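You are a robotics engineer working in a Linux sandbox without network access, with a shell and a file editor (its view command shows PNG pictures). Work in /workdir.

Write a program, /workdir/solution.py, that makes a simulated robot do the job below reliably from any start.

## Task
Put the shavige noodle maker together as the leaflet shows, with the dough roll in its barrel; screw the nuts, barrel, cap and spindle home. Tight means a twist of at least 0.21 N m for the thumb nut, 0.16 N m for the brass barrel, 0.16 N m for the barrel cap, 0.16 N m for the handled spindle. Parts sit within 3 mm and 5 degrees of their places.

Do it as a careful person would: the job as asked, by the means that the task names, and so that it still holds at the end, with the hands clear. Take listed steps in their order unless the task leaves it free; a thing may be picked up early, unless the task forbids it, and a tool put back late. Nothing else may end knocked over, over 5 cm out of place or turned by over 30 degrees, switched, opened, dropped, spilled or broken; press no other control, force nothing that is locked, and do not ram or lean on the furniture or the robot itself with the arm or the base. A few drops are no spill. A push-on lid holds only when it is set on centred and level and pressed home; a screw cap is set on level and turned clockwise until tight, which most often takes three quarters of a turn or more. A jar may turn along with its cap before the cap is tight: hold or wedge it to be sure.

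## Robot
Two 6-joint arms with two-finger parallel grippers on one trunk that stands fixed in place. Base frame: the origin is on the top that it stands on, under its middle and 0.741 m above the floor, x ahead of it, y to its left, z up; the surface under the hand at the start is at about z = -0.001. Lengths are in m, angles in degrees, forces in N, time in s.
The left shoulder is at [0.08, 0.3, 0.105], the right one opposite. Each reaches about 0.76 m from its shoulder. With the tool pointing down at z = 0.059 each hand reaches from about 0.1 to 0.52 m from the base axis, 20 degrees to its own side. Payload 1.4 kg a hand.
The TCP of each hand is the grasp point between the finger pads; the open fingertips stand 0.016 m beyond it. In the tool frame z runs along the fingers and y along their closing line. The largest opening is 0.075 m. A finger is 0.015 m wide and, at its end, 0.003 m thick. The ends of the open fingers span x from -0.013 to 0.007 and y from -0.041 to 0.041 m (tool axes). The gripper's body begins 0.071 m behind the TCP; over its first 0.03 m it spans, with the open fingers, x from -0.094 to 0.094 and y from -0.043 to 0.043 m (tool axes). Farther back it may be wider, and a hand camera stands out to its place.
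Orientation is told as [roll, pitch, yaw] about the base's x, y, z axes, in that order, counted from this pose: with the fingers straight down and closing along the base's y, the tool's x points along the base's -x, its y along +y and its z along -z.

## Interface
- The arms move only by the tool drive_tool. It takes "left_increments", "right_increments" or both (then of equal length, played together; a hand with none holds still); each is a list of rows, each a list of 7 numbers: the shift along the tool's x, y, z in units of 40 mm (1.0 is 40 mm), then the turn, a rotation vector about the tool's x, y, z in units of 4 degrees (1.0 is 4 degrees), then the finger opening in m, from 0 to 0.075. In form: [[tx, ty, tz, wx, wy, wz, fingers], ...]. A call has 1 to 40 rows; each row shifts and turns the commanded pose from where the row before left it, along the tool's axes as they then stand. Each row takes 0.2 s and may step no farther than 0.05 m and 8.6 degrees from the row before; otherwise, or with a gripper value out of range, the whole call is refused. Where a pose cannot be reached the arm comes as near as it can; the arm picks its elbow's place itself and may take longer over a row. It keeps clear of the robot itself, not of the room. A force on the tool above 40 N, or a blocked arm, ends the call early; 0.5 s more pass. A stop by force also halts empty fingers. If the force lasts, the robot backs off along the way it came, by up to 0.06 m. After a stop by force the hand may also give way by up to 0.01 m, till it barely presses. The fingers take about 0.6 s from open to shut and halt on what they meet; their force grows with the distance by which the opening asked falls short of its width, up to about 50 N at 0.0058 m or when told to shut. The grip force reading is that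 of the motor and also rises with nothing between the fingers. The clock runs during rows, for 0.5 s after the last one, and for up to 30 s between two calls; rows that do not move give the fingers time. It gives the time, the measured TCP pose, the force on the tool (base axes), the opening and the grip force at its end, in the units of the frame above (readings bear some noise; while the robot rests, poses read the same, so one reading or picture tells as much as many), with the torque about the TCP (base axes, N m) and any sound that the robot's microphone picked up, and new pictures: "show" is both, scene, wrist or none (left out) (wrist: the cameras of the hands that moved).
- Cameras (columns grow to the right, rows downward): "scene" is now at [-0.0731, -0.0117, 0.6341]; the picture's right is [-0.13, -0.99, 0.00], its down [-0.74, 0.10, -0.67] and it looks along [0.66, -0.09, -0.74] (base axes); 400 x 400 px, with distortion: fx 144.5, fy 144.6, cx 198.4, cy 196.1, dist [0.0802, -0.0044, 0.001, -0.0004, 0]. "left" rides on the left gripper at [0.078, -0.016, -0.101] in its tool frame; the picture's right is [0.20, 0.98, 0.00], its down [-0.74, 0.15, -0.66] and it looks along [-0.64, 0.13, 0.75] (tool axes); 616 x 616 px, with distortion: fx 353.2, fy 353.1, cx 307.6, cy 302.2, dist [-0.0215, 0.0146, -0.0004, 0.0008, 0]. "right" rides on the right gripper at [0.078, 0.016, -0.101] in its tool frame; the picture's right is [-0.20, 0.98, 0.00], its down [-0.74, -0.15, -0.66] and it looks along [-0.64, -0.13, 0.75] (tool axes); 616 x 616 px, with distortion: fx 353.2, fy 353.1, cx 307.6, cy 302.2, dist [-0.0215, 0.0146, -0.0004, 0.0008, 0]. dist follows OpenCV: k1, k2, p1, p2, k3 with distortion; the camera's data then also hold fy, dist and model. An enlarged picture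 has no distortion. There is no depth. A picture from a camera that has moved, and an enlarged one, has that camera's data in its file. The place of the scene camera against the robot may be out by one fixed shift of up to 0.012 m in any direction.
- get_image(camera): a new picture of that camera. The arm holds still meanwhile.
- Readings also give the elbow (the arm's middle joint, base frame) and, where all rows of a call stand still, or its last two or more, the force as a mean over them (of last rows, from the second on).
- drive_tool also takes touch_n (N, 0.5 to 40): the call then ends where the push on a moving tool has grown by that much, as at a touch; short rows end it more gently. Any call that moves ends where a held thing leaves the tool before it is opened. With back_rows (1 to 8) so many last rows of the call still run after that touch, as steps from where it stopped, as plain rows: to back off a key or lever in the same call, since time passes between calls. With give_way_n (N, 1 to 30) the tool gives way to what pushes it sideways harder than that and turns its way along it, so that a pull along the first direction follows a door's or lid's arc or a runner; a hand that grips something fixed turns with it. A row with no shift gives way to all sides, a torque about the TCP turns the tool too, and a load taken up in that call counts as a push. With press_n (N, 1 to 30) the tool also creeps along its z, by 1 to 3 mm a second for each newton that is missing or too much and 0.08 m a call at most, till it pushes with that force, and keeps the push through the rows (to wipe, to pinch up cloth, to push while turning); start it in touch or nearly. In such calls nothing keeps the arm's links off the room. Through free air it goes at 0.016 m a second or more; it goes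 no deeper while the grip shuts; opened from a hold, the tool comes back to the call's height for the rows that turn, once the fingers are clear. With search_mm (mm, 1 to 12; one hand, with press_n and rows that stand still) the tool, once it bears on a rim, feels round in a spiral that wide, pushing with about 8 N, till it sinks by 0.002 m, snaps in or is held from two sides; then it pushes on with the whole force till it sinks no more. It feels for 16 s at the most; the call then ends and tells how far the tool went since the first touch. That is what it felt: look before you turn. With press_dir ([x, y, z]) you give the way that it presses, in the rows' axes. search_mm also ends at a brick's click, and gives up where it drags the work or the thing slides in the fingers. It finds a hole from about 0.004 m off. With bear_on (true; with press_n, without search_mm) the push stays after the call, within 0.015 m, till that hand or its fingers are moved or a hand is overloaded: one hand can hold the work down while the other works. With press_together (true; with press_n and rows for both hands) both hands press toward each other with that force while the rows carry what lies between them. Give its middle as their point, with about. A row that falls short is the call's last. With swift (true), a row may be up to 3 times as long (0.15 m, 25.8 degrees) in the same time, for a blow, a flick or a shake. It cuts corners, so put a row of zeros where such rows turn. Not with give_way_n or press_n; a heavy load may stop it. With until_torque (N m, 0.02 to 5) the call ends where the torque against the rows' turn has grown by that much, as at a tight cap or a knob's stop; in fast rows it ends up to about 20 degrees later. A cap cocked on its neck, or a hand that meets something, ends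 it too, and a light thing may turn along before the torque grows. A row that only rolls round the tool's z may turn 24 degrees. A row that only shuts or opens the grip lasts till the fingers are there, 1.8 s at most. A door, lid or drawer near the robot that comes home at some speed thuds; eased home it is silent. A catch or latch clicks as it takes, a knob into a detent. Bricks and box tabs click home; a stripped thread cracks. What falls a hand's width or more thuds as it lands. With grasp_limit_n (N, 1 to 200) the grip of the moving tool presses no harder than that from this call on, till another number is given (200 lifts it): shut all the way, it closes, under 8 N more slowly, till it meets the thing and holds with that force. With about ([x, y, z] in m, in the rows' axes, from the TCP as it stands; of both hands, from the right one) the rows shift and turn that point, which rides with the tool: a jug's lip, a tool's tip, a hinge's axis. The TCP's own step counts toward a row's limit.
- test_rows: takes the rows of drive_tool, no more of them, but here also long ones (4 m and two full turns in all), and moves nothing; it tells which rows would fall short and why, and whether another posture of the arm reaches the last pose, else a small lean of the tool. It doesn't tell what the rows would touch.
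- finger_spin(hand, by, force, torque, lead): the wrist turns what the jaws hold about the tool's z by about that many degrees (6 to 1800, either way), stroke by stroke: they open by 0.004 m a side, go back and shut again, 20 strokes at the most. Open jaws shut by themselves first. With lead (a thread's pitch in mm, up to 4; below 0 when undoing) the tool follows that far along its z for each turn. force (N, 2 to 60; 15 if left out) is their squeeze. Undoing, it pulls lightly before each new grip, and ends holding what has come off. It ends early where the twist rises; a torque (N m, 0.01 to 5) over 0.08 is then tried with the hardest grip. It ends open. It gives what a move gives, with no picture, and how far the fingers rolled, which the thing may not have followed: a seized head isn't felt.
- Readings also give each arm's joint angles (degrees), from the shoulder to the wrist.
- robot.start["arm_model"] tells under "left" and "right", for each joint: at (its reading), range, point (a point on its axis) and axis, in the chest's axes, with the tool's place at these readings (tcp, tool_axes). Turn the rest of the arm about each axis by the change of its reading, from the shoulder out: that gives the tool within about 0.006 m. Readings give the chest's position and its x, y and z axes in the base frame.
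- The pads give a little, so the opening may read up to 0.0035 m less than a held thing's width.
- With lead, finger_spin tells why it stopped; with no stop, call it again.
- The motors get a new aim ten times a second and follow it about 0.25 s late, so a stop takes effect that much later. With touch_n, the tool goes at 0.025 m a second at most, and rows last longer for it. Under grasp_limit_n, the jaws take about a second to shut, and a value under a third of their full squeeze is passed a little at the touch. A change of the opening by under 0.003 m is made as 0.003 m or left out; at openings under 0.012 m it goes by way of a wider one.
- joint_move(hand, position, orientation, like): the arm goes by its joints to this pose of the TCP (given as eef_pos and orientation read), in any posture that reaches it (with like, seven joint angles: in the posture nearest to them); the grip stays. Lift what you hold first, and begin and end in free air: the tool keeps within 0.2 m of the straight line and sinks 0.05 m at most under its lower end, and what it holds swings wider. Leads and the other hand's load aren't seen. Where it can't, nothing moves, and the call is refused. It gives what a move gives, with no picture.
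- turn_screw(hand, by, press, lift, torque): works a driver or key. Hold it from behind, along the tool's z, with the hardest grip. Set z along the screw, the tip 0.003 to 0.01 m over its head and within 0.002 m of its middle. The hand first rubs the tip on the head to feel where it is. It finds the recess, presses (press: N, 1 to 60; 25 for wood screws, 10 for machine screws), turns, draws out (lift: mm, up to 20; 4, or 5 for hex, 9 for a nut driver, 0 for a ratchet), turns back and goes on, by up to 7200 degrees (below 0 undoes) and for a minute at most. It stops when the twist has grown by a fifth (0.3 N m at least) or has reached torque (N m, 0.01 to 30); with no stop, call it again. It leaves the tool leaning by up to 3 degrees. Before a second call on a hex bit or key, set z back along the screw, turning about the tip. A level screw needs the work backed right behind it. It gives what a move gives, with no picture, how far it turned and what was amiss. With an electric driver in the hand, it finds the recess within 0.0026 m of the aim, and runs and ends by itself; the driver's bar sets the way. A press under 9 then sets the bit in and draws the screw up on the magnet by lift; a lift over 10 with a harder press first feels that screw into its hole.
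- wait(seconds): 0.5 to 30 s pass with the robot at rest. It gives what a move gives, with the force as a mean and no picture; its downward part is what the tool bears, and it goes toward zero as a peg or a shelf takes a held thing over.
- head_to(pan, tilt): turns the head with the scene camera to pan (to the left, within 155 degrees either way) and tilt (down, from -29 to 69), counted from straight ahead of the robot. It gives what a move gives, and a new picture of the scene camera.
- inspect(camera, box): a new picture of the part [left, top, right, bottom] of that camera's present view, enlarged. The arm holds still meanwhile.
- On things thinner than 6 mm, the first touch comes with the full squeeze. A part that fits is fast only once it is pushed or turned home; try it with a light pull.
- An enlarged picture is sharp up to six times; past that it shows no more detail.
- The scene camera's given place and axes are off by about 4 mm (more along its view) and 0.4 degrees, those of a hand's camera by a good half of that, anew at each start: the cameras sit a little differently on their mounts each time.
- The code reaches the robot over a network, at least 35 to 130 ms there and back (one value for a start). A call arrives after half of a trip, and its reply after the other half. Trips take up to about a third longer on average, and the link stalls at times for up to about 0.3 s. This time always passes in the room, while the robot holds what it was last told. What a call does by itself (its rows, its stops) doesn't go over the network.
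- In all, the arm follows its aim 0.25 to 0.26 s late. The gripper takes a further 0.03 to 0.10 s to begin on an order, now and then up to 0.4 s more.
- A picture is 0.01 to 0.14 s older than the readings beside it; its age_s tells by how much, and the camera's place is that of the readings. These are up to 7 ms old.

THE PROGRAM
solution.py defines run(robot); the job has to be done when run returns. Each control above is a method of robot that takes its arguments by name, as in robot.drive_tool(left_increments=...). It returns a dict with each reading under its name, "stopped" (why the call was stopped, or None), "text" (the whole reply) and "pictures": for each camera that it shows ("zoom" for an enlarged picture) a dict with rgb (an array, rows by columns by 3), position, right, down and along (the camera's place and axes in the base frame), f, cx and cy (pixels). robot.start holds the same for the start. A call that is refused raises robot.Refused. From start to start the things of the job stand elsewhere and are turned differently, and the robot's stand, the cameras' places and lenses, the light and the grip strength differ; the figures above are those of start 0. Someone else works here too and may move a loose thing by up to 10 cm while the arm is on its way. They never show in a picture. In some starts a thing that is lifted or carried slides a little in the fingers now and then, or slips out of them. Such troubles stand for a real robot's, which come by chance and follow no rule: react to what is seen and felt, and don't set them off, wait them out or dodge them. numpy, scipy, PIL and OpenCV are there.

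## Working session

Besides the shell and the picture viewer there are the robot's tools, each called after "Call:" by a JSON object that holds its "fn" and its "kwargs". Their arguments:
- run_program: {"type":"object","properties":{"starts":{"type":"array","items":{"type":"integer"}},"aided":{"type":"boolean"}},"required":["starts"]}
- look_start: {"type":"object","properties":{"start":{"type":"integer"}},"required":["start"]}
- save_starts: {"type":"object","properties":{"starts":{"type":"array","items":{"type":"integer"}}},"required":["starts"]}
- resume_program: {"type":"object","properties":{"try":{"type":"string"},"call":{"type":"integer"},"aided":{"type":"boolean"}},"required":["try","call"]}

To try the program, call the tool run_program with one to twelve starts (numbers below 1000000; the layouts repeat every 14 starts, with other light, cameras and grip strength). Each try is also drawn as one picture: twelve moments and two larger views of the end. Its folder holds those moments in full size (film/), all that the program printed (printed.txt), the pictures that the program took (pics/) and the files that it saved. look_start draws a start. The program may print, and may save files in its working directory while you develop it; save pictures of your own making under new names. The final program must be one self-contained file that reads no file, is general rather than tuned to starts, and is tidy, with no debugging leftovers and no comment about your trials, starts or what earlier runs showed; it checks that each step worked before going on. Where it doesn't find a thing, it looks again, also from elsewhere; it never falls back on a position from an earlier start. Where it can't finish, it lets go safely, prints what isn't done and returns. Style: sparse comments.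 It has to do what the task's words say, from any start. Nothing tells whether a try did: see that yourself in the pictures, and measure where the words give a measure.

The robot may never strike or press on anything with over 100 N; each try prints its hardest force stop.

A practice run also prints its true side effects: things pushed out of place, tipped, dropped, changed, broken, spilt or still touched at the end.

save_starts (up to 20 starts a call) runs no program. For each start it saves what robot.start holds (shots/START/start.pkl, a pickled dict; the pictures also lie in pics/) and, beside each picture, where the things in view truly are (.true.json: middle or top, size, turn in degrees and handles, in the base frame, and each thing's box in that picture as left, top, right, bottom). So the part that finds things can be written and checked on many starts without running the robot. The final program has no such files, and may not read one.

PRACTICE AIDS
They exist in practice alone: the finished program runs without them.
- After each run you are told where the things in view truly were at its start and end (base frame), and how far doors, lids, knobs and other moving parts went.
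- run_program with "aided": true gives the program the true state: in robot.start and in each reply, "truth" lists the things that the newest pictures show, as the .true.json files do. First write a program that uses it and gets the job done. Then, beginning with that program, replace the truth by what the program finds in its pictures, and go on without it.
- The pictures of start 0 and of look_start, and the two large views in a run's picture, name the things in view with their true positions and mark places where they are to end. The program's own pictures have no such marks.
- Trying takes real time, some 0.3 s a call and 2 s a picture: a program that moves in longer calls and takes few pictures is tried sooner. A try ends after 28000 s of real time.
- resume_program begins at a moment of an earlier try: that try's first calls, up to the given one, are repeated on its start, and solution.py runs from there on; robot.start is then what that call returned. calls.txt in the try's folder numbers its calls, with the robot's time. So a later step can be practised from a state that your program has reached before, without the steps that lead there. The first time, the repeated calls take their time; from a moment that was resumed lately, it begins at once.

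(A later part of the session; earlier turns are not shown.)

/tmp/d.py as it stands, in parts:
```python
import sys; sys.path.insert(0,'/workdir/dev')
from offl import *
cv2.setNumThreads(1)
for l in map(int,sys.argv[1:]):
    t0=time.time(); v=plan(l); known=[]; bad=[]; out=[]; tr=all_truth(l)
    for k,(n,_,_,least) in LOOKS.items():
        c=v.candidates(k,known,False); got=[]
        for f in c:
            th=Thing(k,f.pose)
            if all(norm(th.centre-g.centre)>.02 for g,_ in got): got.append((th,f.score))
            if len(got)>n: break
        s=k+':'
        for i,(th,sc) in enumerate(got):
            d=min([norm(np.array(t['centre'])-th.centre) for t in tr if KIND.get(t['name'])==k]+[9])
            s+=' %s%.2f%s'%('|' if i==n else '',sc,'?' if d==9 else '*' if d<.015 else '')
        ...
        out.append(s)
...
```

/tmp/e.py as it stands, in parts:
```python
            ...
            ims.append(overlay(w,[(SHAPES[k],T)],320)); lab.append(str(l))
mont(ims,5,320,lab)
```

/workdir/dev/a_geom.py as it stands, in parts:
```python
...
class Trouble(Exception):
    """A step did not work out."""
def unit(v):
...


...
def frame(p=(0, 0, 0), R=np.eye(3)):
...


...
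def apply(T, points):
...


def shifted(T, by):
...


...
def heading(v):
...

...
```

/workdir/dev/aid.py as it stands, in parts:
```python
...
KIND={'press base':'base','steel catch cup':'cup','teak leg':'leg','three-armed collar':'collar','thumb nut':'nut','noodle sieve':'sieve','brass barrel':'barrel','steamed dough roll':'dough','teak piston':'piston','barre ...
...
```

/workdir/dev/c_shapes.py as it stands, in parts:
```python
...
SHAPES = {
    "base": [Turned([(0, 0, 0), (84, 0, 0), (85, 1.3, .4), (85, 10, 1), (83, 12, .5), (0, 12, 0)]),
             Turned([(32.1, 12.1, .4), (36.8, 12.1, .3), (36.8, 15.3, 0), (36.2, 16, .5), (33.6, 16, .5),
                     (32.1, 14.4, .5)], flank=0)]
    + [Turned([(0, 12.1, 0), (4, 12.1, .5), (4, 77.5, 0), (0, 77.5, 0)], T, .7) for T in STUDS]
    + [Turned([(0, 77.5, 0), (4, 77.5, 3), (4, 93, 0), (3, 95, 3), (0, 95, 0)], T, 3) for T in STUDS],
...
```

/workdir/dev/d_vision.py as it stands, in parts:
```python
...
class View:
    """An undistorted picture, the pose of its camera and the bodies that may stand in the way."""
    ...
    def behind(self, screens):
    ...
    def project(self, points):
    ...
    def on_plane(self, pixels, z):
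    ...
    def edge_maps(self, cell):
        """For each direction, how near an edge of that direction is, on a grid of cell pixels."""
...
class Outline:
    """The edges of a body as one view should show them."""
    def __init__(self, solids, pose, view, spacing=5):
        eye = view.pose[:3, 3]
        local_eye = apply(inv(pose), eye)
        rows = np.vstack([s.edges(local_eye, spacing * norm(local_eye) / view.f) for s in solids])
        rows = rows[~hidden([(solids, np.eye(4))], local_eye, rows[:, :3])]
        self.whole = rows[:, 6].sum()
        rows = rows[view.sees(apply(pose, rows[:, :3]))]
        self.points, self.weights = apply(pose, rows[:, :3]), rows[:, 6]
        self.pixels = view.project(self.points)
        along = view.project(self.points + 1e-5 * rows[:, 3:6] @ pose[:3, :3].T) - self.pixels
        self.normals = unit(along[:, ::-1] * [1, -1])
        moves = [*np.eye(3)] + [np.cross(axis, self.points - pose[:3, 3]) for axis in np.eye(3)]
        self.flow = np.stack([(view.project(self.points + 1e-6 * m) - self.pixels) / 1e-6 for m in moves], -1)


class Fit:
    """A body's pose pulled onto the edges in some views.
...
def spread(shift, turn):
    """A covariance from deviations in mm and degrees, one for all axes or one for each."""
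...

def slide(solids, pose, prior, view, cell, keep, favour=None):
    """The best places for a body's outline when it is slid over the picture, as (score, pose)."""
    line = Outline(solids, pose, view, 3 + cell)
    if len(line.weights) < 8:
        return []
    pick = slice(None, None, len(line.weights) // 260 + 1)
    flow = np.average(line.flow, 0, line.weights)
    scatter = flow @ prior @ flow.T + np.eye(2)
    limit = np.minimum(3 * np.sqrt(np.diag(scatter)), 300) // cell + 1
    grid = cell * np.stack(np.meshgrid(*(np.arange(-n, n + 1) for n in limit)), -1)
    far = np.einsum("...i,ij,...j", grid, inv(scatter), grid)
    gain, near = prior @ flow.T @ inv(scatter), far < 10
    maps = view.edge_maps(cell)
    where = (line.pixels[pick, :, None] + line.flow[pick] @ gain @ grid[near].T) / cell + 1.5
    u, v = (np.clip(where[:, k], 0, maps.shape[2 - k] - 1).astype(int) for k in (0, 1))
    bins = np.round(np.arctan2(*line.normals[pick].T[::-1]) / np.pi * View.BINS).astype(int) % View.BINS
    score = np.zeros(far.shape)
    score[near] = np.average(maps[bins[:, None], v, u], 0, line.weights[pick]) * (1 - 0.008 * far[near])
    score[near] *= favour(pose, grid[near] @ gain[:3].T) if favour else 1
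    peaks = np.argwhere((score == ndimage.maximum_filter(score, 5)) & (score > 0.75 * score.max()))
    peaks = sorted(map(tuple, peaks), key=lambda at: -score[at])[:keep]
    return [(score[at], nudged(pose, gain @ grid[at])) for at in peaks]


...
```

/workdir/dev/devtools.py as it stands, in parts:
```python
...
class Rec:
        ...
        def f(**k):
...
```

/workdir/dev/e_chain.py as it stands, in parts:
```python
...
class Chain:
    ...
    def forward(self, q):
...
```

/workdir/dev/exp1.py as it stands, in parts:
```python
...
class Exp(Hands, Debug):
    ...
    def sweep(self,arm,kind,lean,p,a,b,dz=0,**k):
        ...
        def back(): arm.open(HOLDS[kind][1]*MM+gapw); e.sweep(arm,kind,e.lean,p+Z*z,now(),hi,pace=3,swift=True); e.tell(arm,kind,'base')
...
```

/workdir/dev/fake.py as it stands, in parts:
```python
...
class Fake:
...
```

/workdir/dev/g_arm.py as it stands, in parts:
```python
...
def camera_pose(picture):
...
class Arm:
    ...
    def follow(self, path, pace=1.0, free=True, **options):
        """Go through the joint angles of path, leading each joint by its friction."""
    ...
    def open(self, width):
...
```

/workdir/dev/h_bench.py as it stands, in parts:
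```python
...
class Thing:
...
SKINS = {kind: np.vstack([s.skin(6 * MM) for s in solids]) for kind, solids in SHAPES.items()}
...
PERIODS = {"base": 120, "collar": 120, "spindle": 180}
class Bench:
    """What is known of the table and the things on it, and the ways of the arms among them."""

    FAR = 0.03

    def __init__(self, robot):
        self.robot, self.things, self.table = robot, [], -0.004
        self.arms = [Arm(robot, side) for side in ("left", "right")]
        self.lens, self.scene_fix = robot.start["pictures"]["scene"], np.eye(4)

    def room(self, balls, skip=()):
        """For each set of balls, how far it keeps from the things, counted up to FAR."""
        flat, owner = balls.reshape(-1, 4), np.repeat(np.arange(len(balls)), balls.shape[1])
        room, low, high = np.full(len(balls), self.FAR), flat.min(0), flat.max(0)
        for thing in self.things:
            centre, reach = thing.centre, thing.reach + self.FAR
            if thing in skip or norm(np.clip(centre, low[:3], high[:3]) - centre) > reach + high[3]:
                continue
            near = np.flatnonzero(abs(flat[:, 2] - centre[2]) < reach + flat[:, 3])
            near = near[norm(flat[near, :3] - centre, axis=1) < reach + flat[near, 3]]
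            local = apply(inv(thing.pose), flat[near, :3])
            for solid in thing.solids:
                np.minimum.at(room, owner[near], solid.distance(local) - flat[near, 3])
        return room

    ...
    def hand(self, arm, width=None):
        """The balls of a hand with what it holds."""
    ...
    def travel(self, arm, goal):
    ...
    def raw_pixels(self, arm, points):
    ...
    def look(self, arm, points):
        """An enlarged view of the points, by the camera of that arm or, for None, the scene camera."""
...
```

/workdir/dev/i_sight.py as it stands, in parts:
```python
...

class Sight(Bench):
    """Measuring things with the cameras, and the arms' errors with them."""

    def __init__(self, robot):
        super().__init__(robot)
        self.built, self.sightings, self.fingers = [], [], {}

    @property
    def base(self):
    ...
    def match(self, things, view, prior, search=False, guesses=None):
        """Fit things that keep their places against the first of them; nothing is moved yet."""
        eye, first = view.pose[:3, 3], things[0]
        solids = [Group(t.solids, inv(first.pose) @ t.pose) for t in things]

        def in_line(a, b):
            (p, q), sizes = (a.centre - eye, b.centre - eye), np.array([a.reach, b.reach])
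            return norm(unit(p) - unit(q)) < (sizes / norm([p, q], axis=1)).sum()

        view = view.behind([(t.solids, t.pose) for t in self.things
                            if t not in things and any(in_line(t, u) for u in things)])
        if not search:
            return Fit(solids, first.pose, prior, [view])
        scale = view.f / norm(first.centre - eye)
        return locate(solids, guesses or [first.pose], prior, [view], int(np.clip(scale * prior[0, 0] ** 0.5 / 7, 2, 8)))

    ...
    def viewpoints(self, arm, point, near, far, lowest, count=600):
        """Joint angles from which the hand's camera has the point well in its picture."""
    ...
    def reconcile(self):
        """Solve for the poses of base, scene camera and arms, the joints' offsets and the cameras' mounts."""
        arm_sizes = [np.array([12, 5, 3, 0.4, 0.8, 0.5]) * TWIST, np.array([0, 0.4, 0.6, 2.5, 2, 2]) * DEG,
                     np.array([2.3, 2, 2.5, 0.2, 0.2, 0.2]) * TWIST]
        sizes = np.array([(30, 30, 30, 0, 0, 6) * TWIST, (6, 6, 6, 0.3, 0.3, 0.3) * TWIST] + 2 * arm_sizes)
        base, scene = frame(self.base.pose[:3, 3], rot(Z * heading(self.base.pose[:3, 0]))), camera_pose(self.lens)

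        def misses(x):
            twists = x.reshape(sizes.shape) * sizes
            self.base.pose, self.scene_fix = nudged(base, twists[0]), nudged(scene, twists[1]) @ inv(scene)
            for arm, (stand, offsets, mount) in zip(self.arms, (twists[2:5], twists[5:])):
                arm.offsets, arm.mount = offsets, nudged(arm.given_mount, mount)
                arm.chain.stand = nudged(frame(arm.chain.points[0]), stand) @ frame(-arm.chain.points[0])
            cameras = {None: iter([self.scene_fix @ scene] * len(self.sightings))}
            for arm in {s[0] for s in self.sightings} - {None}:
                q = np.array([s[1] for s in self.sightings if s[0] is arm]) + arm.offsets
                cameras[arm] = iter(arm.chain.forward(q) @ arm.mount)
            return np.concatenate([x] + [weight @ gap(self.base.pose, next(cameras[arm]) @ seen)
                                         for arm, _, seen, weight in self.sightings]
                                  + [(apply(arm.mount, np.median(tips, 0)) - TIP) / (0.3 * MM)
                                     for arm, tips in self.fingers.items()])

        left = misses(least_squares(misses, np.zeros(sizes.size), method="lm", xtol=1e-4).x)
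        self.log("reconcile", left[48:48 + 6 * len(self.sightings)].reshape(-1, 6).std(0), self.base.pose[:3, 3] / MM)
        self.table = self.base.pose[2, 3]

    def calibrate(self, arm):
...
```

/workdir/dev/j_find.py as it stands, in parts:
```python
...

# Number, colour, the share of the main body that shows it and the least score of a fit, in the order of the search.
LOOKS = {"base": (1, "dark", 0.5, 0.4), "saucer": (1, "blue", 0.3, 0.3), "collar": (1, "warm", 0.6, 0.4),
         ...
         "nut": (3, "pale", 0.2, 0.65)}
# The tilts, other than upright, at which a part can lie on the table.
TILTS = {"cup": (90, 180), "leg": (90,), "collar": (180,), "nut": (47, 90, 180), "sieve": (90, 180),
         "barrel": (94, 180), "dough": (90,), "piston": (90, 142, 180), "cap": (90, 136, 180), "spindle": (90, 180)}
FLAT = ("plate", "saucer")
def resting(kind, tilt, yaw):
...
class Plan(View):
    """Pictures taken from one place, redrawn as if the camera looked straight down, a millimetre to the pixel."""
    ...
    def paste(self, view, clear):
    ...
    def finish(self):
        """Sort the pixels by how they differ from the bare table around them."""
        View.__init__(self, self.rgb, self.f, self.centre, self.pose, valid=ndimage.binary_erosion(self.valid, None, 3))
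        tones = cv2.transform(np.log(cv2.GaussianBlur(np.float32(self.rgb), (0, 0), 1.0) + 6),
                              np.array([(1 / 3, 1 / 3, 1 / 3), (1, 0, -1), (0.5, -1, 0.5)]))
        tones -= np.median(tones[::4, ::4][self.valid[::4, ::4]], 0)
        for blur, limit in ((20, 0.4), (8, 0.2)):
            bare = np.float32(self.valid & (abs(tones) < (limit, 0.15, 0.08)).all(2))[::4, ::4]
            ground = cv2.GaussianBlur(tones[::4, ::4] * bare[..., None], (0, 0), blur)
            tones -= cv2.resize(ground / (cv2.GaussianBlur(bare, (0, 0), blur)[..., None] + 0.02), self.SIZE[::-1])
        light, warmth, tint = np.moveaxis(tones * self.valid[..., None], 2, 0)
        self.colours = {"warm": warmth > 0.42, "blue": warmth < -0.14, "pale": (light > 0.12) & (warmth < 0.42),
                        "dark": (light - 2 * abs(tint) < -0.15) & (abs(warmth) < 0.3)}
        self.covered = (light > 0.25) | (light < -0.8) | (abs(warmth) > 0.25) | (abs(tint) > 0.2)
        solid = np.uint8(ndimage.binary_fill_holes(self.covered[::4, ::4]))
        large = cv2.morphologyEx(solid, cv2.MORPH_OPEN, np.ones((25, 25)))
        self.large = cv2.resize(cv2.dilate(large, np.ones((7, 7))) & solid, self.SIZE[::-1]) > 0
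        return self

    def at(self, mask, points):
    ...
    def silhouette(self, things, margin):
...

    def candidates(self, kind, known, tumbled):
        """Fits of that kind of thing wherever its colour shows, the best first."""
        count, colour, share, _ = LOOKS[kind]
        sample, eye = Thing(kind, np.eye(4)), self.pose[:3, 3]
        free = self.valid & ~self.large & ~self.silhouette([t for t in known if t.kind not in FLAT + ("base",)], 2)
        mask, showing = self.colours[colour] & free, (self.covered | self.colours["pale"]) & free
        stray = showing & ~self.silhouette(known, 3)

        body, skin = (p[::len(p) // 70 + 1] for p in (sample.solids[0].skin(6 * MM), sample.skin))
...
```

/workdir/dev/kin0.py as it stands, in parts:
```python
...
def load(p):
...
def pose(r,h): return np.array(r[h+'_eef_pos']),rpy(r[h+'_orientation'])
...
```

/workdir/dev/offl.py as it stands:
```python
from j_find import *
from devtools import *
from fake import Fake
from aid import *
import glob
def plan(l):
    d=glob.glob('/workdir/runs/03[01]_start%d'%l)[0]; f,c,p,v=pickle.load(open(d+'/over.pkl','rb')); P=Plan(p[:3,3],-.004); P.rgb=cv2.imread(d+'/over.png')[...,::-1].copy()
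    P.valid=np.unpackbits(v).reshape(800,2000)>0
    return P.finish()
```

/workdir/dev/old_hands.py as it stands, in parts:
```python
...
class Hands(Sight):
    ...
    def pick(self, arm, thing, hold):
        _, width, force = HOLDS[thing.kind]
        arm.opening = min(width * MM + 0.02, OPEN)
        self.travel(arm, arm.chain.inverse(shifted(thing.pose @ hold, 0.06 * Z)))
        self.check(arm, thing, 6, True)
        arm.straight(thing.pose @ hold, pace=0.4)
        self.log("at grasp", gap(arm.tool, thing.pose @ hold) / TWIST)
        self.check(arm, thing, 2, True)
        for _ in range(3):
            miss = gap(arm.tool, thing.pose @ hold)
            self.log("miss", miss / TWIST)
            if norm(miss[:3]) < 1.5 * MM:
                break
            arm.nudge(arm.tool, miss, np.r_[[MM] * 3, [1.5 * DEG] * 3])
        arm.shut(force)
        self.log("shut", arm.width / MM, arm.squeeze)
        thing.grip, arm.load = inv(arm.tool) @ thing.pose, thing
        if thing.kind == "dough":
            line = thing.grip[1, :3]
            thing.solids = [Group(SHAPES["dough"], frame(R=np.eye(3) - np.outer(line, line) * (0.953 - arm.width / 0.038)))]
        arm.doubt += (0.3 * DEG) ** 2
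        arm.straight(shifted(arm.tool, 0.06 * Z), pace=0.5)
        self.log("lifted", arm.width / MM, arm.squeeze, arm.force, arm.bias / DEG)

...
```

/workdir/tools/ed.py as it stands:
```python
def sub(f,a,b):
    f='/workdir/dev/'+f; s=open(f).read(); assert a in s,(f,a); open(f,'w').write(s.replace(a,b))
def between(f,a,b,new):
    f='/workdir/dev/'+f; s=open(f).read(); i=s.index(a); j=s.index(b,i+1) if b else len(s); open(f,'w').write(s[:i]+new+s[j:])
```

```bash
cd /workdir && python - <<'E'
import sys; sys.path.insert(0,'tools')
from ed import *
sub('d_vision.py','def slide(solids, pose, prior, view, cell, keep, favour=None):','def slide(solids, pose, prior, view, cell, keep):')
sub('d_vision.py','''    score[near] *= favour(pose, grid[near] @ gain[:3].T) if favour else 1
''','')
sub('d_vision.py','''    bins = np.round(np.arctan2(*line.normals[pick].T[::-1]) / np.pi * View.BINS).astype(int) % View.BINS
''','')
sub('d_vision.py','maps[bins[:, None], v, u]','maps[line.bins[pick, None], v, u]')
sub('d_vision.py','''        moves = [*np.eye(3)]''','''        self.bins = np.round(heading(self.normals.T) / np.pi * View.BINS).astype(int) % View.BINS
        moves = [*np.eye(3)]''')
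between('j_find.py','# Number, colour','# The tilts','''# Number, colour of the main body and least score of a fit, in the order of the search.
LOOKS = {"base": (1, "grey", 0.5), "saucer": (1, "blue", 0.3), "collar": (1, "warm", 0.4), "barrel": (1, "warm", 0.5),
         "cap": (1, "warm", 0.5), "holder": (1, "warm", 0.45), "spindle": (1, "warm", 0.35), "leg": (3, "warm", 0.55),
         "piston": (1, "warm", 0.71), "cup": (1, "grey", 0.6), "dough": (1, "pale", 0.62), "sieve": (1, "grey", 0.72),
         "nut": (3, "grey", 0.68)}
''')
between('j_find.py','        self.colours =','        self.covered','''        self.colours = {"warm": warmth > 0.42, "blue": warmth < -0.14, "grey": (warmth < 0.42) & (abs(tint) < 0.25),
                        "pale": (light > 0.12) & (warmth < 0.42) & (abs(tint) < 0.25)}
''')
between('j_find.py','    def candidates',None,'''    def sweep(self, solids, pose, shifts):
        """How well the outline of a body lies on edges, for each of the level shifts."""
        bare = copy.copy(self)
        bare.valid = np.broadcast_to(True, self.SIZE)
        line, maps = Outline(solids, shifted(pose, shifts.mean(0)), bare), self.edge_maps(3)
        steps, score = np.float32(shifts - shifts.mean(0))[:, :2].T, np.zeros(len(shifts))
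        for points, keep in ((30, len(shifts)), (200, len(shifts) // 30 + 20)):
            pick, best = slice(None, None, len(line.weights) // points + 1), np.argsort(-score)[:keep]
            where = np.int32((np.float32(line.flow[pick, :, :2]) @ steps[:, best] + np.float32(line.pixels[pick, :, None])) / 3 + 1.5)
            hits = maps.take((line.bins[pick, None] * maps.shape[1] + where[:, 1]) * maps.shape[2] + where[:, 0], mode="clip")
            score[:] = 0
            score[best] = line.weights[pick] @ hits / (line.weights[pick].sum() + 0.1)
        return score

    def candidates(self, kind, known, tumbled):
        """Fits of that kind of thing wherever its colour shows, the best first."""
        count, colour, _ = LOOKS[kind]
        solids, eye = SHAPES[kind], self.pose[:3, 3]
        free = self.valid & ~self.large & ~self.silhouette([t for t in known if t.kind not in FLAT + ("base",)], 2)
        mask, showing = self.colours[colour] & free, (self.covered | self.colours["pale"]) & free
        stray = showing & ~self.silhouette(known, 3)
        body, skin = (p[::len(p) // 40 + 1] for p in (solids[0].skin(6 * MM), SKINS[kind]))

        def likeness(pose, shifts=np.zeros(3)):
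            own, other = (self.at(m, p).sum(-1) / np.maximum(self.at(free, p).sum(-1), p.shape[-2] / 2) for m, p in
                          ((mask, apply(pose, body) + shifts[..., None, :]), (showing, apply(pose, skin) + shifts[..., None, :])))
            return np.minimum(1, own / 0.65) * np.minimum(1, other / 0.75) ** 2 if colour == "warm" else np.minimum(1, own / 0.5)

        spots, starts = 3 * np.argwhere(ndimage.binary_dilation(mask[::3, ::3], None, 7 if kind in PERIODS else 2)), []
        for tilt in (0,) + TILTS.get(kind, ())[:9 if tumbled else kind in ("barrel", "spindle")]:
            for yaw in range(0, 360 if tilt % 180 else PERIODS.get(kind, 1), 8):
                rest = shifted(resting(kind, tilt, yaw), Z * self.table)
                middle = apply(rest, skin.mean(0))
                shifts = self.on_plane(spots[:, ::-1], middle[2]) - middle
                tiles = spots // 400 @ [1, 2]
                for group in (shifts[tiles == tile] for tile in np.unique(tiles)):
                    score = self.sweep(solids, rest, group)
                    score[score > 0] *= likeness(rest, group[score > 0])
                    for _ in range(count + 2):
                        starts.append((score.max(), shifted(rest, group[score.argmax()])))
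                        score[norm(group - group[score.argmax()], axis=1) < 0.012] = 0
        fits = []
        for _, start in sorted(starts, key=lambda s: -s[0])[:60]:
            thing = Thing(kind, start)
            if len(fits) > 8 + count or any(norm(gap(start, f.pose) / TWIST) < 9 for f in fits):
                continue
            view = self.behind([(t.solids, t.pose) for t in known if t.kind not in FLAT and in_line(eye, t, thing)])
            turn = 6 * (kind in PERIODS or abs(start[2, 2]) < 0.9)
            fit = Fit(solids, start, spread((4, 4, 2), (1.5, 1.5, turn)), [view], (3, 2, 1.4, 0.8))
            thing.pose = fit.pose
            rim = self.silhouette([thing], 4) & ~self.silhouette([thing], 2)
            fit.score *= likeness(fit.pose) * min(1, fit.seen / 0.6) * min(1, 1.2 - stray[rim].sum() / (rim.sum() + 1))
            fit.score *= 1 if start[2, 2] > 0.9 else 0.95
            fits.append(fit)
        return sorted(fits, key=lambda fit: -fit.score)
''')
between('i_sight.py','''
        def in_line(a, b):''','        view = view.behind','')
sub('i_sight.py','any(in_line(t, u)','any(in_line(eye, t, u)')
sub('i_sight.py','''class Sight(''','''def in_line(eye, a, b):
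    rays = np.array([a.centre, b.centre]) - eye
    return norm(unit(rays[0]) - unit(rays[1])) < ((a.reach, b.reach) / norm(rays, axis=1)).sum()


class Sight(''')
E
export OMP_NUM_THREADS=1 OPENBLAS_NUM_THREADS=1; python /tmp/d.py 0 1 2 3 4 5 6 > /tmp/o1 & python /tmp/d.py 7 8 9 10 11 12 13 > /tmp/o2; wait; cat /tmp/o1 /tmp/o2 | sed 's/0\././g; s/[?*]//g'; python /tmp/e.py spindle
```

```text
Traceback (most recent call last):
  File "/tmp/d.py", line 6, in <module>
    for k,(n,_,_,least) in LOOKS.items():
          ^^^^^^^^^^^^^
ValueError: not enough values to unpack (expected 4, got 3)
Traceback (most recent call last):
  File "/tmp/d.py", line 6, in <module>
    for k,(n,_,_,least) in LOOKS.items():
          ^^^^^^^^^^^^^
ValueError: not enough values to unpack (expected 4, got 3)
```

```bash
cd /workdir && sed -i 's/(n,_,_,least)/(n,_,least)/' /tmp/d.py
export OMP_NUM_THREADS=1 OPENBLAS_NUM_THREADS=1; python /tmp/d.py 0 1 2 3 4 5 6 > /tmp/o1 & python /tmp/d.py 7 8 9 10 11 12 13 > /tmp/o2; wait; cat /tmp/o1 /tmp/o2 | sed 's/0\././g; s/[?*]//g'; sed -i 's/320/230/g; s/mont(ims,5/mont(ims,7/' /tmp/e.py; python /tmp/e.py spindle
```

```text
0 8s base: .79  saucer: .80 |.19  collar: .82  barrel: .72 |.21  cap: .84 |.32  holder: .87 |.17  spindle: .67 |.63  leg: .85 .84 .81 |.30  piston: .81 |.50  cup: .80 |.61  dough: .86 |.49  sieve: .86 |.51  nut: .93 .93 .89 |.38
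1 7s base: .78  saucer: .80 |.08  collar: .79 |.14  barrel: .81 |.44  cap: .76 |.25  holder: .80 |.30  spindle: .69 |.34  leg: .87 .78 .65 |.26  piston: .79 |.48  cup: .80 |.66  dough: .80 |.37  sieve: .52 |.51  nut: .94 .94 .94 |.32
2 7s base: .82  saucer: .91 |.16  collar: .83 |.23  barrel: .84 |.38  cap: .85 |.27  holder: .91 |.28  spindle: .59 |.28  leg: .86 .71 .39 |.22  piston: .85 |.54  cup: .84 |.71  dough: .87 |.44  sieve: .83 |.56  nut: .96 .94 .94 |.55
3 6s base: .81  saucer: .80 |.13  collar: .83 |.13  barrel: .74 |.34  cap: .82 |.33  holder: .72 |.15  spindle: .40 |.26  leg: .90 .90 .88 |.22  piston: .88 |.54  cup: .82 |.74  dough: .87 |.47  sieve: .84 |.57  nut: .95 .93 .92 |.37
4 7s base: .80  saucer: .74 |.09  collar: .81  barrel: .59 |.37  cap: .79 |.21  holder: .76 |.18  spindle: .44 |.42  leg: .89 .85 .51 |.25  piston: .80 |.59  cup: .76 |.72  dough: .80 |.47  sieve: .87 |.54  nut: .92 .91 .91 |.32
5 7s base: .80  saucer: .89 |.01  collar: .78 |.13  barrel: .74  cap: .78 |.31  holder: .84 |.25  spindle: .48 |.47  leg: .88 .83 .65 |.30  piston: .77 |.49  cup: .80 |.70  dough: .82 |.61  sieve: .79 |.51  nut: .93 .91 .82 |.28
6 8s base: .82  saucer: .83 |.43  collar: .81 |.20  barrel: .70 |.45  cap: .80 |.30  holder: .86 |.24  spindle: .46 |.34  leg: .85 .83 .82 |.29  piston: .86 |.57  cup: .82 |.72  dough: .85 |.70  sieve: .81 |.64  nut: .93 .92 .84 |.32
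7 8s base: .82  saucer: .91 |.09  collar: .82 |.26  barrel: .84 |.40  cap: .86 |.32  holder: .86 |.18  spindle: .48 |.42  leg: .91 .91 .69 |.46  piston: .87 |.52  cup: .82 |.71  dough: .89 |.44  sieve: .87 |.60  nut: .95 .93 .92 |.34
8 7s base: .83  saucer: .44 |.07  collar: .81 |.20  barrel: .77 |.33  cap: .84 |.33  holder: .88 |.18  spindle: .60 |.46  leg: .89 .89 .87 |.20  piston: .87 |.51  cup: .83 |.70  dough: .82 |.54  sieve: .82 |.51  nut: .92 .92 .92 |.42
9 6s base: .80  saucer: .92 |.32  collar: .80 |.13  barrel: .72 |.30  cap: .81 |.29  holder: .82 |.18  spindle: .69 |.56  leg: .89 .87 .86 |.15  piston: .84 |.53  cup: .81 |.65  dough: .91 |.65  sieve: .90 |.42  nut: .94 .93 .93 |.41
10 7s base: .81  saucer: .90 |.04  collar: .81 |.22  barrel: .87 |.51  cap: .79 |.20  holder: .68 |.17  spindle: .65 |.50  leg: .89 .88 .59 |.26  piston: .84 |.54  cup: .72 |.69  dough: .82 |.53  sieve: .85 |.51  nut: .94 .93 .93 |.39
11 7s base: .83  saucer: .72 |.12  collar: .82 |.23  barrel: .76 |.41  cap: .84 |.29  holder: .91 |.15  spindle: .59 |.51  leg: .88 .88 .43 |.20  piston: .61 |.54  cup: .79 |.73  dough: .83 |.45  sieve: .81 |.58  nut: .95 .94 .94 |.35
12 7s base: .83  saucer: .91 |.19  collar: .80  barrel: .80 |.53  cap: .84 |.31  holder: .86 |.23  spindle: .33 |.30  leg: .90 .89 .37 |.19  piston: .84 |.55  cup: .76 |.71  dough: .88 |.59  sieve: .82 |.70  nut: .96 .93 .93 |.41
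13 8s base: .81  saucer: .77 |.09  collar: .82  barrel: .69 |.34  cap: .84 |.30  holder: .90 |.17  spindle: .37 |.36  leg: .88 .88 .33 |.30  piston: .87 |.57  cup: .81 |.70  dough: .84 |.49  sieve: .84 |.52  nut: .92 .92 .86 |.36
```

View /workdir/v/a.png

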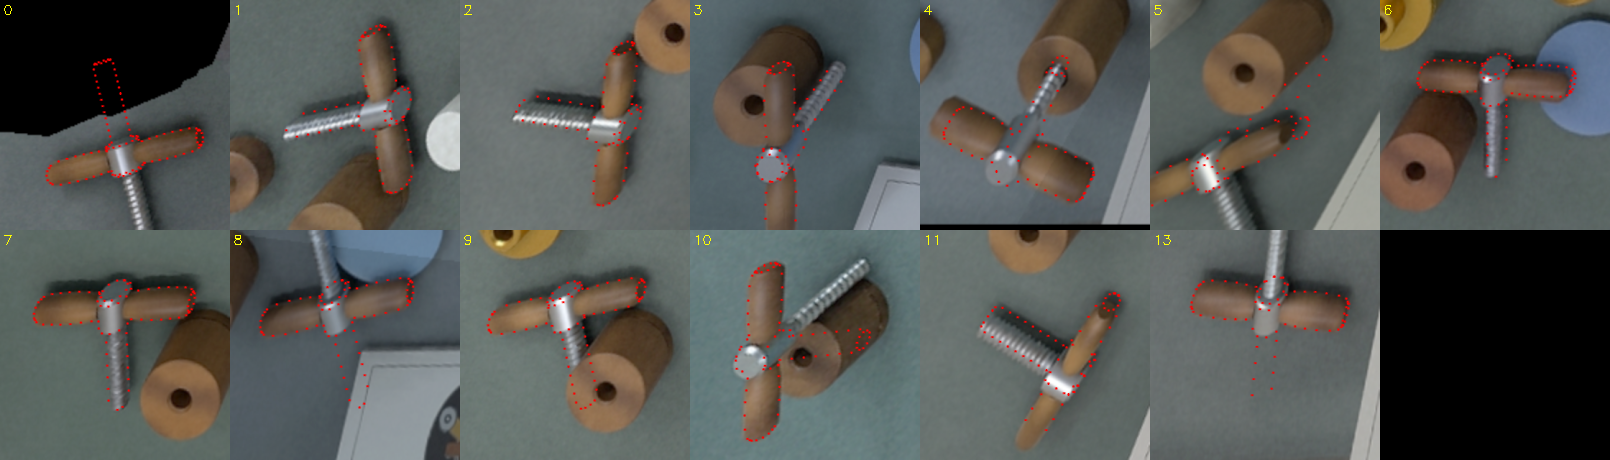

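```bash
cd /workdir && python - <<'E'
import sys; sys.path.insert(0,'tools')
from ed import *
sub('j_find.py','''t.kind not in FLAT + ("base",)], 2)''','''t.kind not in FLAT + ("base",) * tumbled], 2)''')
between('j_find.py','        mask, showing =','        spots, starts','''        mask, showing = self.colours[colour] & free, self.covered | self.colours["pale"]
        stray = showing & free & ~self.silhouette(known, 3)
        own, anything = (np.where(free, np.float32(m), 0.6) for m in (mask, showing))
        body, skin = (p[::len(p) // 60 + 1] for p in (solids[0].skin(6 * MM), SKINS[kind]))

        def likeness(pose, shifts=np.zeros(3)):
            a, b = (self.at(m, apply(pose, p) + shifts[..., None, :]).mean(-1) for m, p in ((own, body), (anything, skin)))
            return np.minimum(1, a / 0.55) * (np.minimum(1, b / 0.85) ** 2 if colour == "warm" else 1)

''')
sub('j_find.py','tiles = spots // 400 @ [1, 2]','tiles = spots // (400 if kind == "base" else 200 if tilt or kind in PERIODS else 100) @ [1, 8]')
sub('j_find.py','''for _ in range(count + 2):''','''for _ in range(3):''')
sub('j_find.py','''if len(fits) > 8 + count or''','''if len(fits) > 24 or''')
sub('j_find.py','count, colour, _ = LOOKS[kind]\n        solids, eye = SHAPES[kind], self.pose[:3, 3]','colour, solids, eye = LOOKS[kind][1], SHAPES[kind], self.pose[:3, 3]')
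sub('j_find.py','len(shifts) // 30 + 20','len(shifts) // 20 + 20')
sub('j_find.py','"spindle": (1, "warm", 0.35)','"spindle": (1, "warm", 0.28)')
E
export OMP_NUM_THREADS=1 OPENBLAS_NUM_THREADS=1; python /tmp/d.py 0 1 2 3 4 5 6 > /tmp/o1 & python /tmp/d.py 7 8 9 10 11 12 13 > /tmp/o2; wait; cat /tmp/o1 /tmp/o2 | sed 's/0\././g; s/[?*]//g; s/base.*barrel/barrel/; s/cap.*spindle/spindle/'; python /tmp/e.py spindle
```

```text
0 13s barrel: .73 |.17  spindle: .63 |.59  leg: .85 .84 .81 |.24  piston: .81 |.54  cup: .80 |.55  dough: .86 |.53  sieve: .86 |.46  nut: .93 .93 .89 |.53
1 12s barrel: .81 |.31  spindle: .61 |.29  leg: .87 .84 .79 |.21  piston: .80 |.51  cup: .81 |.52  dough: .81 |.40  sieve: .52 |.51  nut: .94 .94 .94 |.48
2 12s barrel: .84 |.40  spindle: .52 |.27  leg: .92 .91 .86 |.17  piston: .85 |.51  cup: .85 |.52  dough: .87 |.57  sieve: .83 |.58  nut: .96 .94 .94 |.54
3 12s barrel: .74 |.26  spindle: .44 |.23  leg: .90 .90 .88 |.25  piston: .88 |.56  cup: .82 |.58  dough: .87 |.51  sieve: .84 |.54  nut: .95 .93 .92 |.50
4 13s barrel: .56 |.29  spindle: .60 |.33  leg: .86 .85 .85 |.22  piston: .80 |.56  cup: .76 |.51  dough: .79 |.48  sieve: .87 |.54  nut: .92 .91 .91 |.44
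5 12s barrel: .75 |.25  spindle: .40 |.36  leg: .89 .88 .88 |.21  piston: .77 |.46  cup: .80 |.53  dough: .82 |.57  sieve: .79 |.55  nut: .93 .91 .82 |.50
6 13s barrel: .70 |.31  spindle: .38 |.31  leg: .85 .80 .68 |.24  piston: .86 |.54  cup: .82 |.54  dough: .86 |.69  sieve: .81 |.55  nut: .93 .92 .84 |.56
7 14s barrel: .84 |.43  spindle: .38 |.26  leg: .91 .91 .89 |.22  piston: .87 |.55  cup: .82 |.57  dough: .89 |.48  sieve: .88 |.63  nut: .95 .93 .92 |.52
8 14s barrel: .77 |.28  spindle: .62 |.46  leg: .89 .89 .87 |.18  piston: .87 |.53  cup: .83 |.57  dough: .82 |.47  sieve: .82 |.50  nut: .92 .92 .92 |.53
9 12s barrel: .72 |.29  spindle: .50 |.47  leg: .89 .87 .70 |.16  piston: .84 |.54  cup: .82 |.53  dough: .91 |.62  sieve: .90 |.38  nut: .94 .93 .93 |.51
10 11s barrel: .87 |.48  spindle: .68 |.56  leg: .89 .88 .86 |.22  piston: .84 |.55  cup: .72 |.48  dough: .83 |.55  sieve: .85 |.53  nut: .94 .93 .93 |.50
11 12s barrel: .78 |.40  spindle: .60 |.43  leg: .90 .88 .87 |.17  piston: .63 |.51  cup: .79 |.52  dough: .84 |.67  sieve: .82 |.56  nut: .95 .94 .94 |.47
12 13s barrel: .80 |.40  spindle: .66 |.35  leg: .90 .89 .84 |.13  piston: .84 |.57  cup: .76 |.56  dough: .87 |.63  sieve: .82 |.68  nut: .96 .93 .93 |.51
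13 15s barrel: .69 |.33  spindle: .49 |.34  leg: .90 .88 .88 |.34  piston: .87 |.59  cup: .80 |.52  dough: .84 |.54  sieve: .84 |.51  nut: .92 .92 .86 |.52
```

View /workdir/v/a.png

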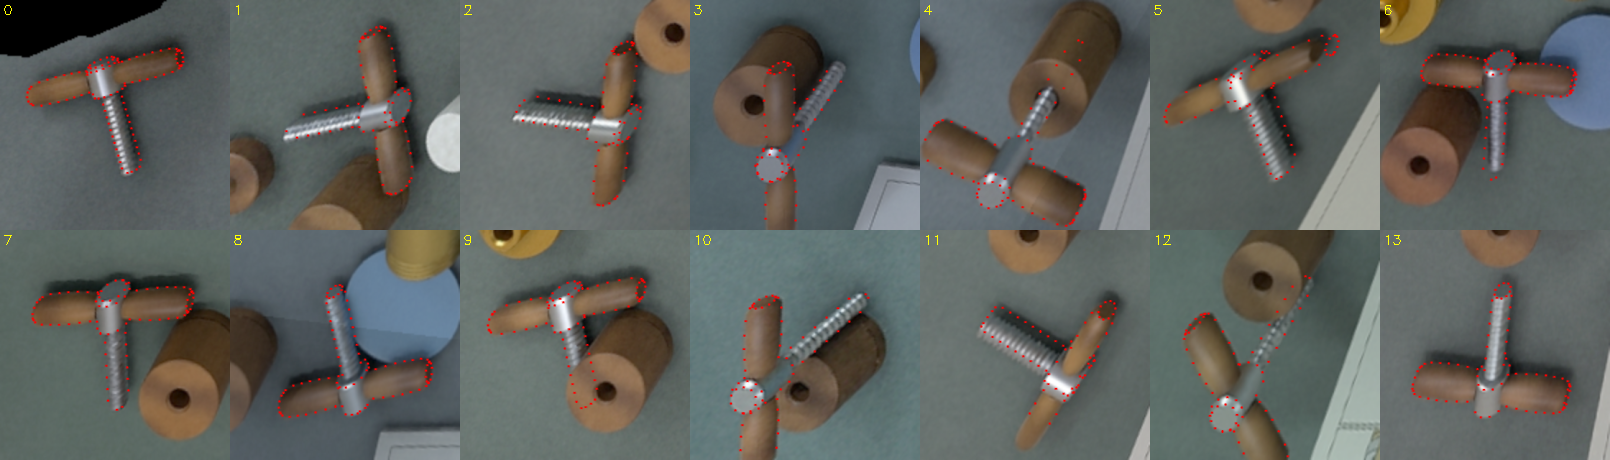

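```bash
cd /workdir && git init -q 2>/dev/null; rm dev/j_survey.py; python - <<'E'
import sys; sys.path.insert(0,'tools')
from ed import *
sub('j_find.py','"dough": (1, "pale", 0.62)','"dough": (1, "pale", 0.7)')
sub('j_find.py','spread((4, 4, 2), (1.5, 1.5, turn))','spread(9 if kind == "base" else (4, 4, 2), (1.5, 1.5, turn))')
between('j_find.py','        solid = np.uint8','        return self\n','''        solid = np.uint8(ndimage.binary_fill_holes(np.pad(self.covered[::4, ::4], ((0, 40), (0, 0)), "edge")))
        large = cv2.dilate(cv2.morphologyEx(solid, cv2.MORPH_OPEN, np.ones((33, 33))), np.ones((15, 15))) & solid
        self.large = cv2.resize(large[:-40], self.SIZE[::-1]) > 0
''')
sub('h_bench.py','''        self.lens, self.scene_fix =''','''        self.plates = [Thing("plate", frame(arm.chain.points[0] * (1, 1, 0))) for arm in self.arms]
        self.things, self.clutter, self.corner = list(self.plates), np.ones((2, 2, 2)), np.zeros(3)
        self.lens, self.scene_fix =''')
sub('h_bench.py','self.robot, self.things, self.table = robot, [], -0.004','self.robot, self.table = robot, 0.0')
sub('h_bench.py','''    FAR = 0.03
''','''    FAR = 0.03
    CELL = 0.008
''')
sub('h_bench.py','''        room, low, high = np.full(len(balls), self.FAR), flat.min(0), flat.max(0)
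''','''        room = ndimage.map_coordinates(self.clutter, (flat[:, :3] - self.corner).T / self.CELL, order=1, mode="nearest")
        room, low, high = (room - flat[:, 3]).reshape(len(balls), -1).min(1, initial=self.FAR), flat.min(0), flat.max(0)
''')
sub('i_sight.py','''        self.table = self.base.pose[2, 3]
''','''        change = self.base.pose[:3, 3] - base[:3, 3]
        self.table, self.corner = self.base.pose[2, 3], self.corner + change
        for thing in self.things:
            thing.pose = shifted(thing.pose, change * (thing is not self.base))
        for plate, arm in zip(self.plates, self.arms):
            plate.pose = arm.chain.stand @ frame(arm.chain.points[0] * (1, 1, 0))
''')
E
cat > dev/k_survey.py <<'E'
from j_find import *


class Survey(Sight):
    """Finding the parts, and mapping whatever else stands on the table."""

    def __init__(self, robot):
        super().__init__(robot)
        self.plan, self.refuted = None, []

    def park(self, arm, outward=128):
        posture = np.array([-outward, 32, 38, 80, 90, 0]) * DEG
        if abs(arm.q - posture).max() > 6 * DEG:
            self.travel(arm, posture)

    def make_way(self, arm):
        self.park(self.arms[arm is self.arms[0]])

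    def unshaded(self, plan, holder=None):
        """The pixels that the robot itself does not hide."""
        mask, rays = np.ones(plan.SIZE, np.uint8), unit(np.array(box(*[(-1, 0, 1)] * 3), float))
        groups = [(POLE[:2] if holder is None else POLE, 0.012)]
        for arm in self.arms:
            *links, hand = arm.hull.balls(arm.q, arm.hull.hand(arm.width))
            groups += [(np.vstack(links), 0.014), (hand, 0.005) if arm is holder else (hand[::-3], 0.018)]
        for balls, margin in groups:
            for rim in balls[:, None, :3] + (balls[:, None, 3:] + margin) * rays:
                if rim[:, 2].max() < plan.pose[2, 3] - 0.02:
                    cv2.fillConvexPoly(mask, cv2.convexHull(np.int32(plan.project(rim))), 0)
        return mask > 0

    def overview(self):
        """Piece the table together from the scene camera while the arms stand aside."""
        plan, size = Plan((self.scene_fix @ camera_pose(self.lens))[:3, 3], self.table), len(self.lens["rgb"])
        cells = plan.on_plane(np.mgrid[5:plan.SIZE[1]:10, 5:plan.SIZE[0]:10].T.reshape(-1, 2), self.table)
        pixels = self.raw_pixels(None, cells)
        reach = np.min([norm(cells - arm.chain.points[0], axis=1) for arm in self.arms], 0)
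        wanted, tiles = (reach < 0.76) & (abs(pixels / size - 0.5).max(1) < 0.49), pixels // (size / 6.4) @ [1, 8]
        for inward in (None, *self.arms):
            for arm in sorted(self.arms, key=lambda a: a is inward):
                self.park(arm, -45 if arm is inward else 128)
            clear = self.unshaded(plan)
            todo = wanted & (clear & ~plan.valid)[5::10, 5::10].ravel()
            for tile in np.unique(tiles[todo]):
                if (todo & (tiles == tile)).sum() > 8:
                    plan.paste(self.look(None, cells[todo & (tiles == tile)]), clear)
        self.plan = plan.finish()
        return plan

    def glance(self, point):
        """The table around a point, from above, by the nearer hand that gets there."""
        for arm in sorted(self.arms, key=lambda a: norm(a.chain.points[0] - point)):
            self.make_way(arm)
            choices = self.viewpoints(arm, point, 0.24, 0.42, 0.12)
            if len(choices):
                eyes = (arm.chain.forward(choices) @ arm.mount)[:, :3, 3]
                arm.opening = OPEN
                self.travel(arm, choices[unit(eyes - point)[:, 2].argmax()])
                view = self.look(arm, point + np.array(box((-0.15, 0.15), (-0.15, 0.15), (0,))))
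                plan = Plan(view.pose[:3, 3], self.table)
                plan.paste(view, self.unshaded(plan, arm))
                return plan.finish()
        return None

    def missing(self, kinds):
        return [kind for kind in kinds if sum(t.kind == kind for t in self.things) < LOOKS[kind][0]]

    def lose(self, thing):
        self.things.remove(thing)
        self.refuted.append(thing)

    def take_stock(self, plan, tumbled):
        for kind in self.missing(LOOKS):
            found = []
            for fit in plan.candidates(kind, self.things, tumbled):
                thing = Thing(kind, fit.pose)
                doubts = sum(t.kind == kind and norm(t.centre - thing.centre) < 0.012
                             and t.pose[:3, 2] @ fit.pose[:3, 2] > 0.9 for t in self.refuted)
                found.append((fit.score * 0.9 ** doubts, thing))
            for score, thing in sorted(found, key=lambda f: -f[0]):
                if (score > LOOKS[kind][2] and self.missing([kind])
                        and all(norm(t.centre - thing.centre) > 0.02 for t in self.things if t.kind == kind)):
                    self.log("found", kind, score, thing.centre / MM, thing.pose[:3, 2])
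                    self.things.append(thing)
                    if kind == "base":
                        self.built.append(thing)
                        self.table = plan.table = thing.pose[2, 3]
        self.debug_plan(plan)

    def map_clutter(self):
        """Distances to all else that the overview shows: small things are taken as low, large ones as leaning back."""
        plan = self.plan
        plan.covered &= ~plan.silhouette(self.things, 9)
        small = ndimage.binary_fill_holes(plan.covered & ~plan.large) & ~plan.silhouette(self.things, 9)
        small = cv2.morphologyEx(np.uint8(small), cv2.MORPH_OPEN, np.ones((9, 9))) > 0
        self.corner = np.r_[plan.CORNER, self.table]
        cells = self.corner + self.CELL * np.moveaxis(np.mgrid[:100, :250, :40], 0, -1)
        heights = cells[..., 2] - self.table
        depth = self.CELL * plan.at(plan.large, cells[:, :, :1]).cumsum(0)
        standing = np.logical_and.accumulate(plan.at(plan.large | ~plan.valid, cells), 2) & (heights < 2.5 * depth)
        taken = standing | plan.at(small, cells) & (heights < 0.045)
        taken[-1] = True
        self.clutter = np.float32(ndimage.distance_transform_edt(~taken) - 0.4) * self.CELL

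    def seek(self, kinds, near=None, afresh=True):
        """Look for what is missing: where it was lost, over the whole table, then place by place from the hands."""
        blind = [(0.14, -0.42), (0.14, 0.42), (0.1, 0)]
        grid = [(x, y) for x in (0.45, 0.25, 0.6, 0.06) for y in (-0.12, -0.36, 0.12, -0.6, 0.36, 0.6)]
        for place in ([] if near is None else [near[:2]]) + [None] * afresh + blind + grid:
            plan = self.missing(kinds) and (self.overview() if place is None else self.glance(np.r_[place, self.table]))
            if plan:
                self.take_stock(plan, bool(self.refuted))
                self.map_clutter()
        if self.missing(kinds):
            raise Trouble("no %s is to be found" % self.missing(kinds)[0])
E
cat >> dev/devtools.py <<'E'
    def debug_plan(self, plan):
        os.makedirs('dbg', exist_ok=True); im = plan.rgb.copy()
        for t in self.things:
            for u in Outline(t.solids, t.pose, plan, 4).pixels.round().astype(int): im[u[1], u[0]] = (255, 0, 0)
        r, c = np.nonzero(plan.valid[::8, ::8]); cv2.imwrite('dbg/%04d_plan.jpg' % self.robot.n, im[r.min() * 8:r.max() * 8, c.min() * 8:c.max() * 8, ::-1])
        pickle.dump((cv2.imencode('.jpg', plan.rgb, [cv2.IMWRITE_JPEG_QUALITY, 97, cv2.IMWRITE_JPEG_SAMPLING_FACTOR, cv2.IMWRITE_JPEG_SAMPLING_FACTOR_444])[1], plan.f, plan.table, plan.pose, np.packbits(plan.valid), [(t.kind, t.pose) for t in self.things]), open('dbg/%04d.plan' % self.robot.n, 'wb'))
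E
cat > dev/offl.py <<'E'
import importlib, glob, os
globals().update(vars(importlib.import_module(sorted(os.path.basename(f)[:-3] for f in glob.glob('/workdir/dev/?_*.py'))[-1])))
from devtools import *
from fake import Fake
from aid import KIND, all_truth
def plan(l):
    d=glob.glob('/workdir/runs/03[01]_start%d'%l)[0]; f,c,p,v=pickle.load(open(d+'/over.pkl','rb')); P=Plan(p[:3,3],-.004); P.rgb=cv2.imread(d+'/over.png')[...,::-1].copy()
    P.valid=np.unpackbits(v).reshape(800,2000)>0
    return P.finish()
class Quiet:
    def log(s,*a): pass
    debug=debug_plan=save=log
def world(Cls,l):
    s=type('W',(Quiet,Cls),{})(Fake(l)); th,s.clutter,s.corner,s.table=pickle.load(open('/workdir/v/world%d.pkl'%l,'rb'))
    s.things=[Thing(k,T) for k,T in th]; s.built=[t for t in s.things if t.kind=='base']
    s.base.pose=frame(s.base.pose[:3,3],rot(Z*heading(s.base.pose[:3,0])))
    for a in s.arms: a.follow([np.array([-128,32,38,80,90,0])*DEG])
    return s
E
cat > /tmp/g.py <<'E'
import sys; sys.path.insert(0,'/workdir/dev')
from offl import *
cv2.setNumThreads(1)
class S(Quiet,Survey): pass
for l in map(int,sys.argv[1:]):
    s=S(Fake(l)); s.plan=plan(l); s.take_stock(s.plan,False); t=time.time(); s.map_clutter()
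    print(l,'missing',s.missing(LOOKS),'table %.1f'%(s.table/MM),'%.1fs'%(time.time()-t), 'room',[(t.kind,round(r/MM)) for t in s.things[2:] if (r:=s.room(np.insert(apply(t.pose,t.skin),3,0,1)[None],s.things)[0])<.012])
    pickle.dump(([(t.kind,t.pose) for t in s.things],s.clutter,s.corner,s.table),open('/workdir/v/world%d.pkl'%l,'wb'))
    h=((s.clutter<0)*np.arange(1,41)).max(2); h=cv2.resize(np.uint8(h),(2000,800),interpolation=0)
    im=s.plan.rgb[...,::-1].copy(); im[...,2]=np.where(h>0,np.clip(120+h*4.,0,255),im[...,2]); cv2.imwrite('/tmp/cl%d.png'%l,cv2.resize(im[:,:1750],None,fx=.3,fy=.3,interpolation=3))
E
export OMP_NUM_THREADS=1 OPENBLAS_NUM_THREADS=1; python /tmp/g.py 0 1 2 3 4 5 6 > /tmp/o1 & python /tmp/g.py 7 8 9 10 11 12 13 > /tmp/o2; wait; cat /tmp/o1 /tmp/o2; python -c "
import cv2,numpy as np
i=[cv2.imread('/tmp/cl%d.png'%l) for l in (0,1,3,4,6,8,9,10,13)]; cv2.imwrite('v/a.png',np.vstack([np.hstack(i[k:k+3]) for k in (0,3,6)]))"
```

```text
0 missing [] table 2.5 0.2s room [('collar', 5), ('dough', 7)]
1 missing ['sieve'] table 0.9 0.2s room []
2 missing [] table -2.4 0.2s room []
3 missing [] table 5.7 0.2s room [('dough', 4)]
4 missing [] table -7.8 0.2s room []
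5 missing [] table 5.4 0.2s room [('spindle', 2)]
6 missing [] table -8.3 0.2s room []
7 missing [] table 4.2 0.2s room []
8 missing [] table -0.4 0.2s room [('spindle', 1)]
9 missing [] table -3.4 0.2s room []
10 missing [] table -3.0 0.2s room []
11 missing ['piston'] table -3.4 0.2s room []
12 missing [] table 1.1 0.2s room [('spindle', 12), ('piston', 8)]
13 missing [] table -5.4 0.2s room [('saucer', 1)]
```

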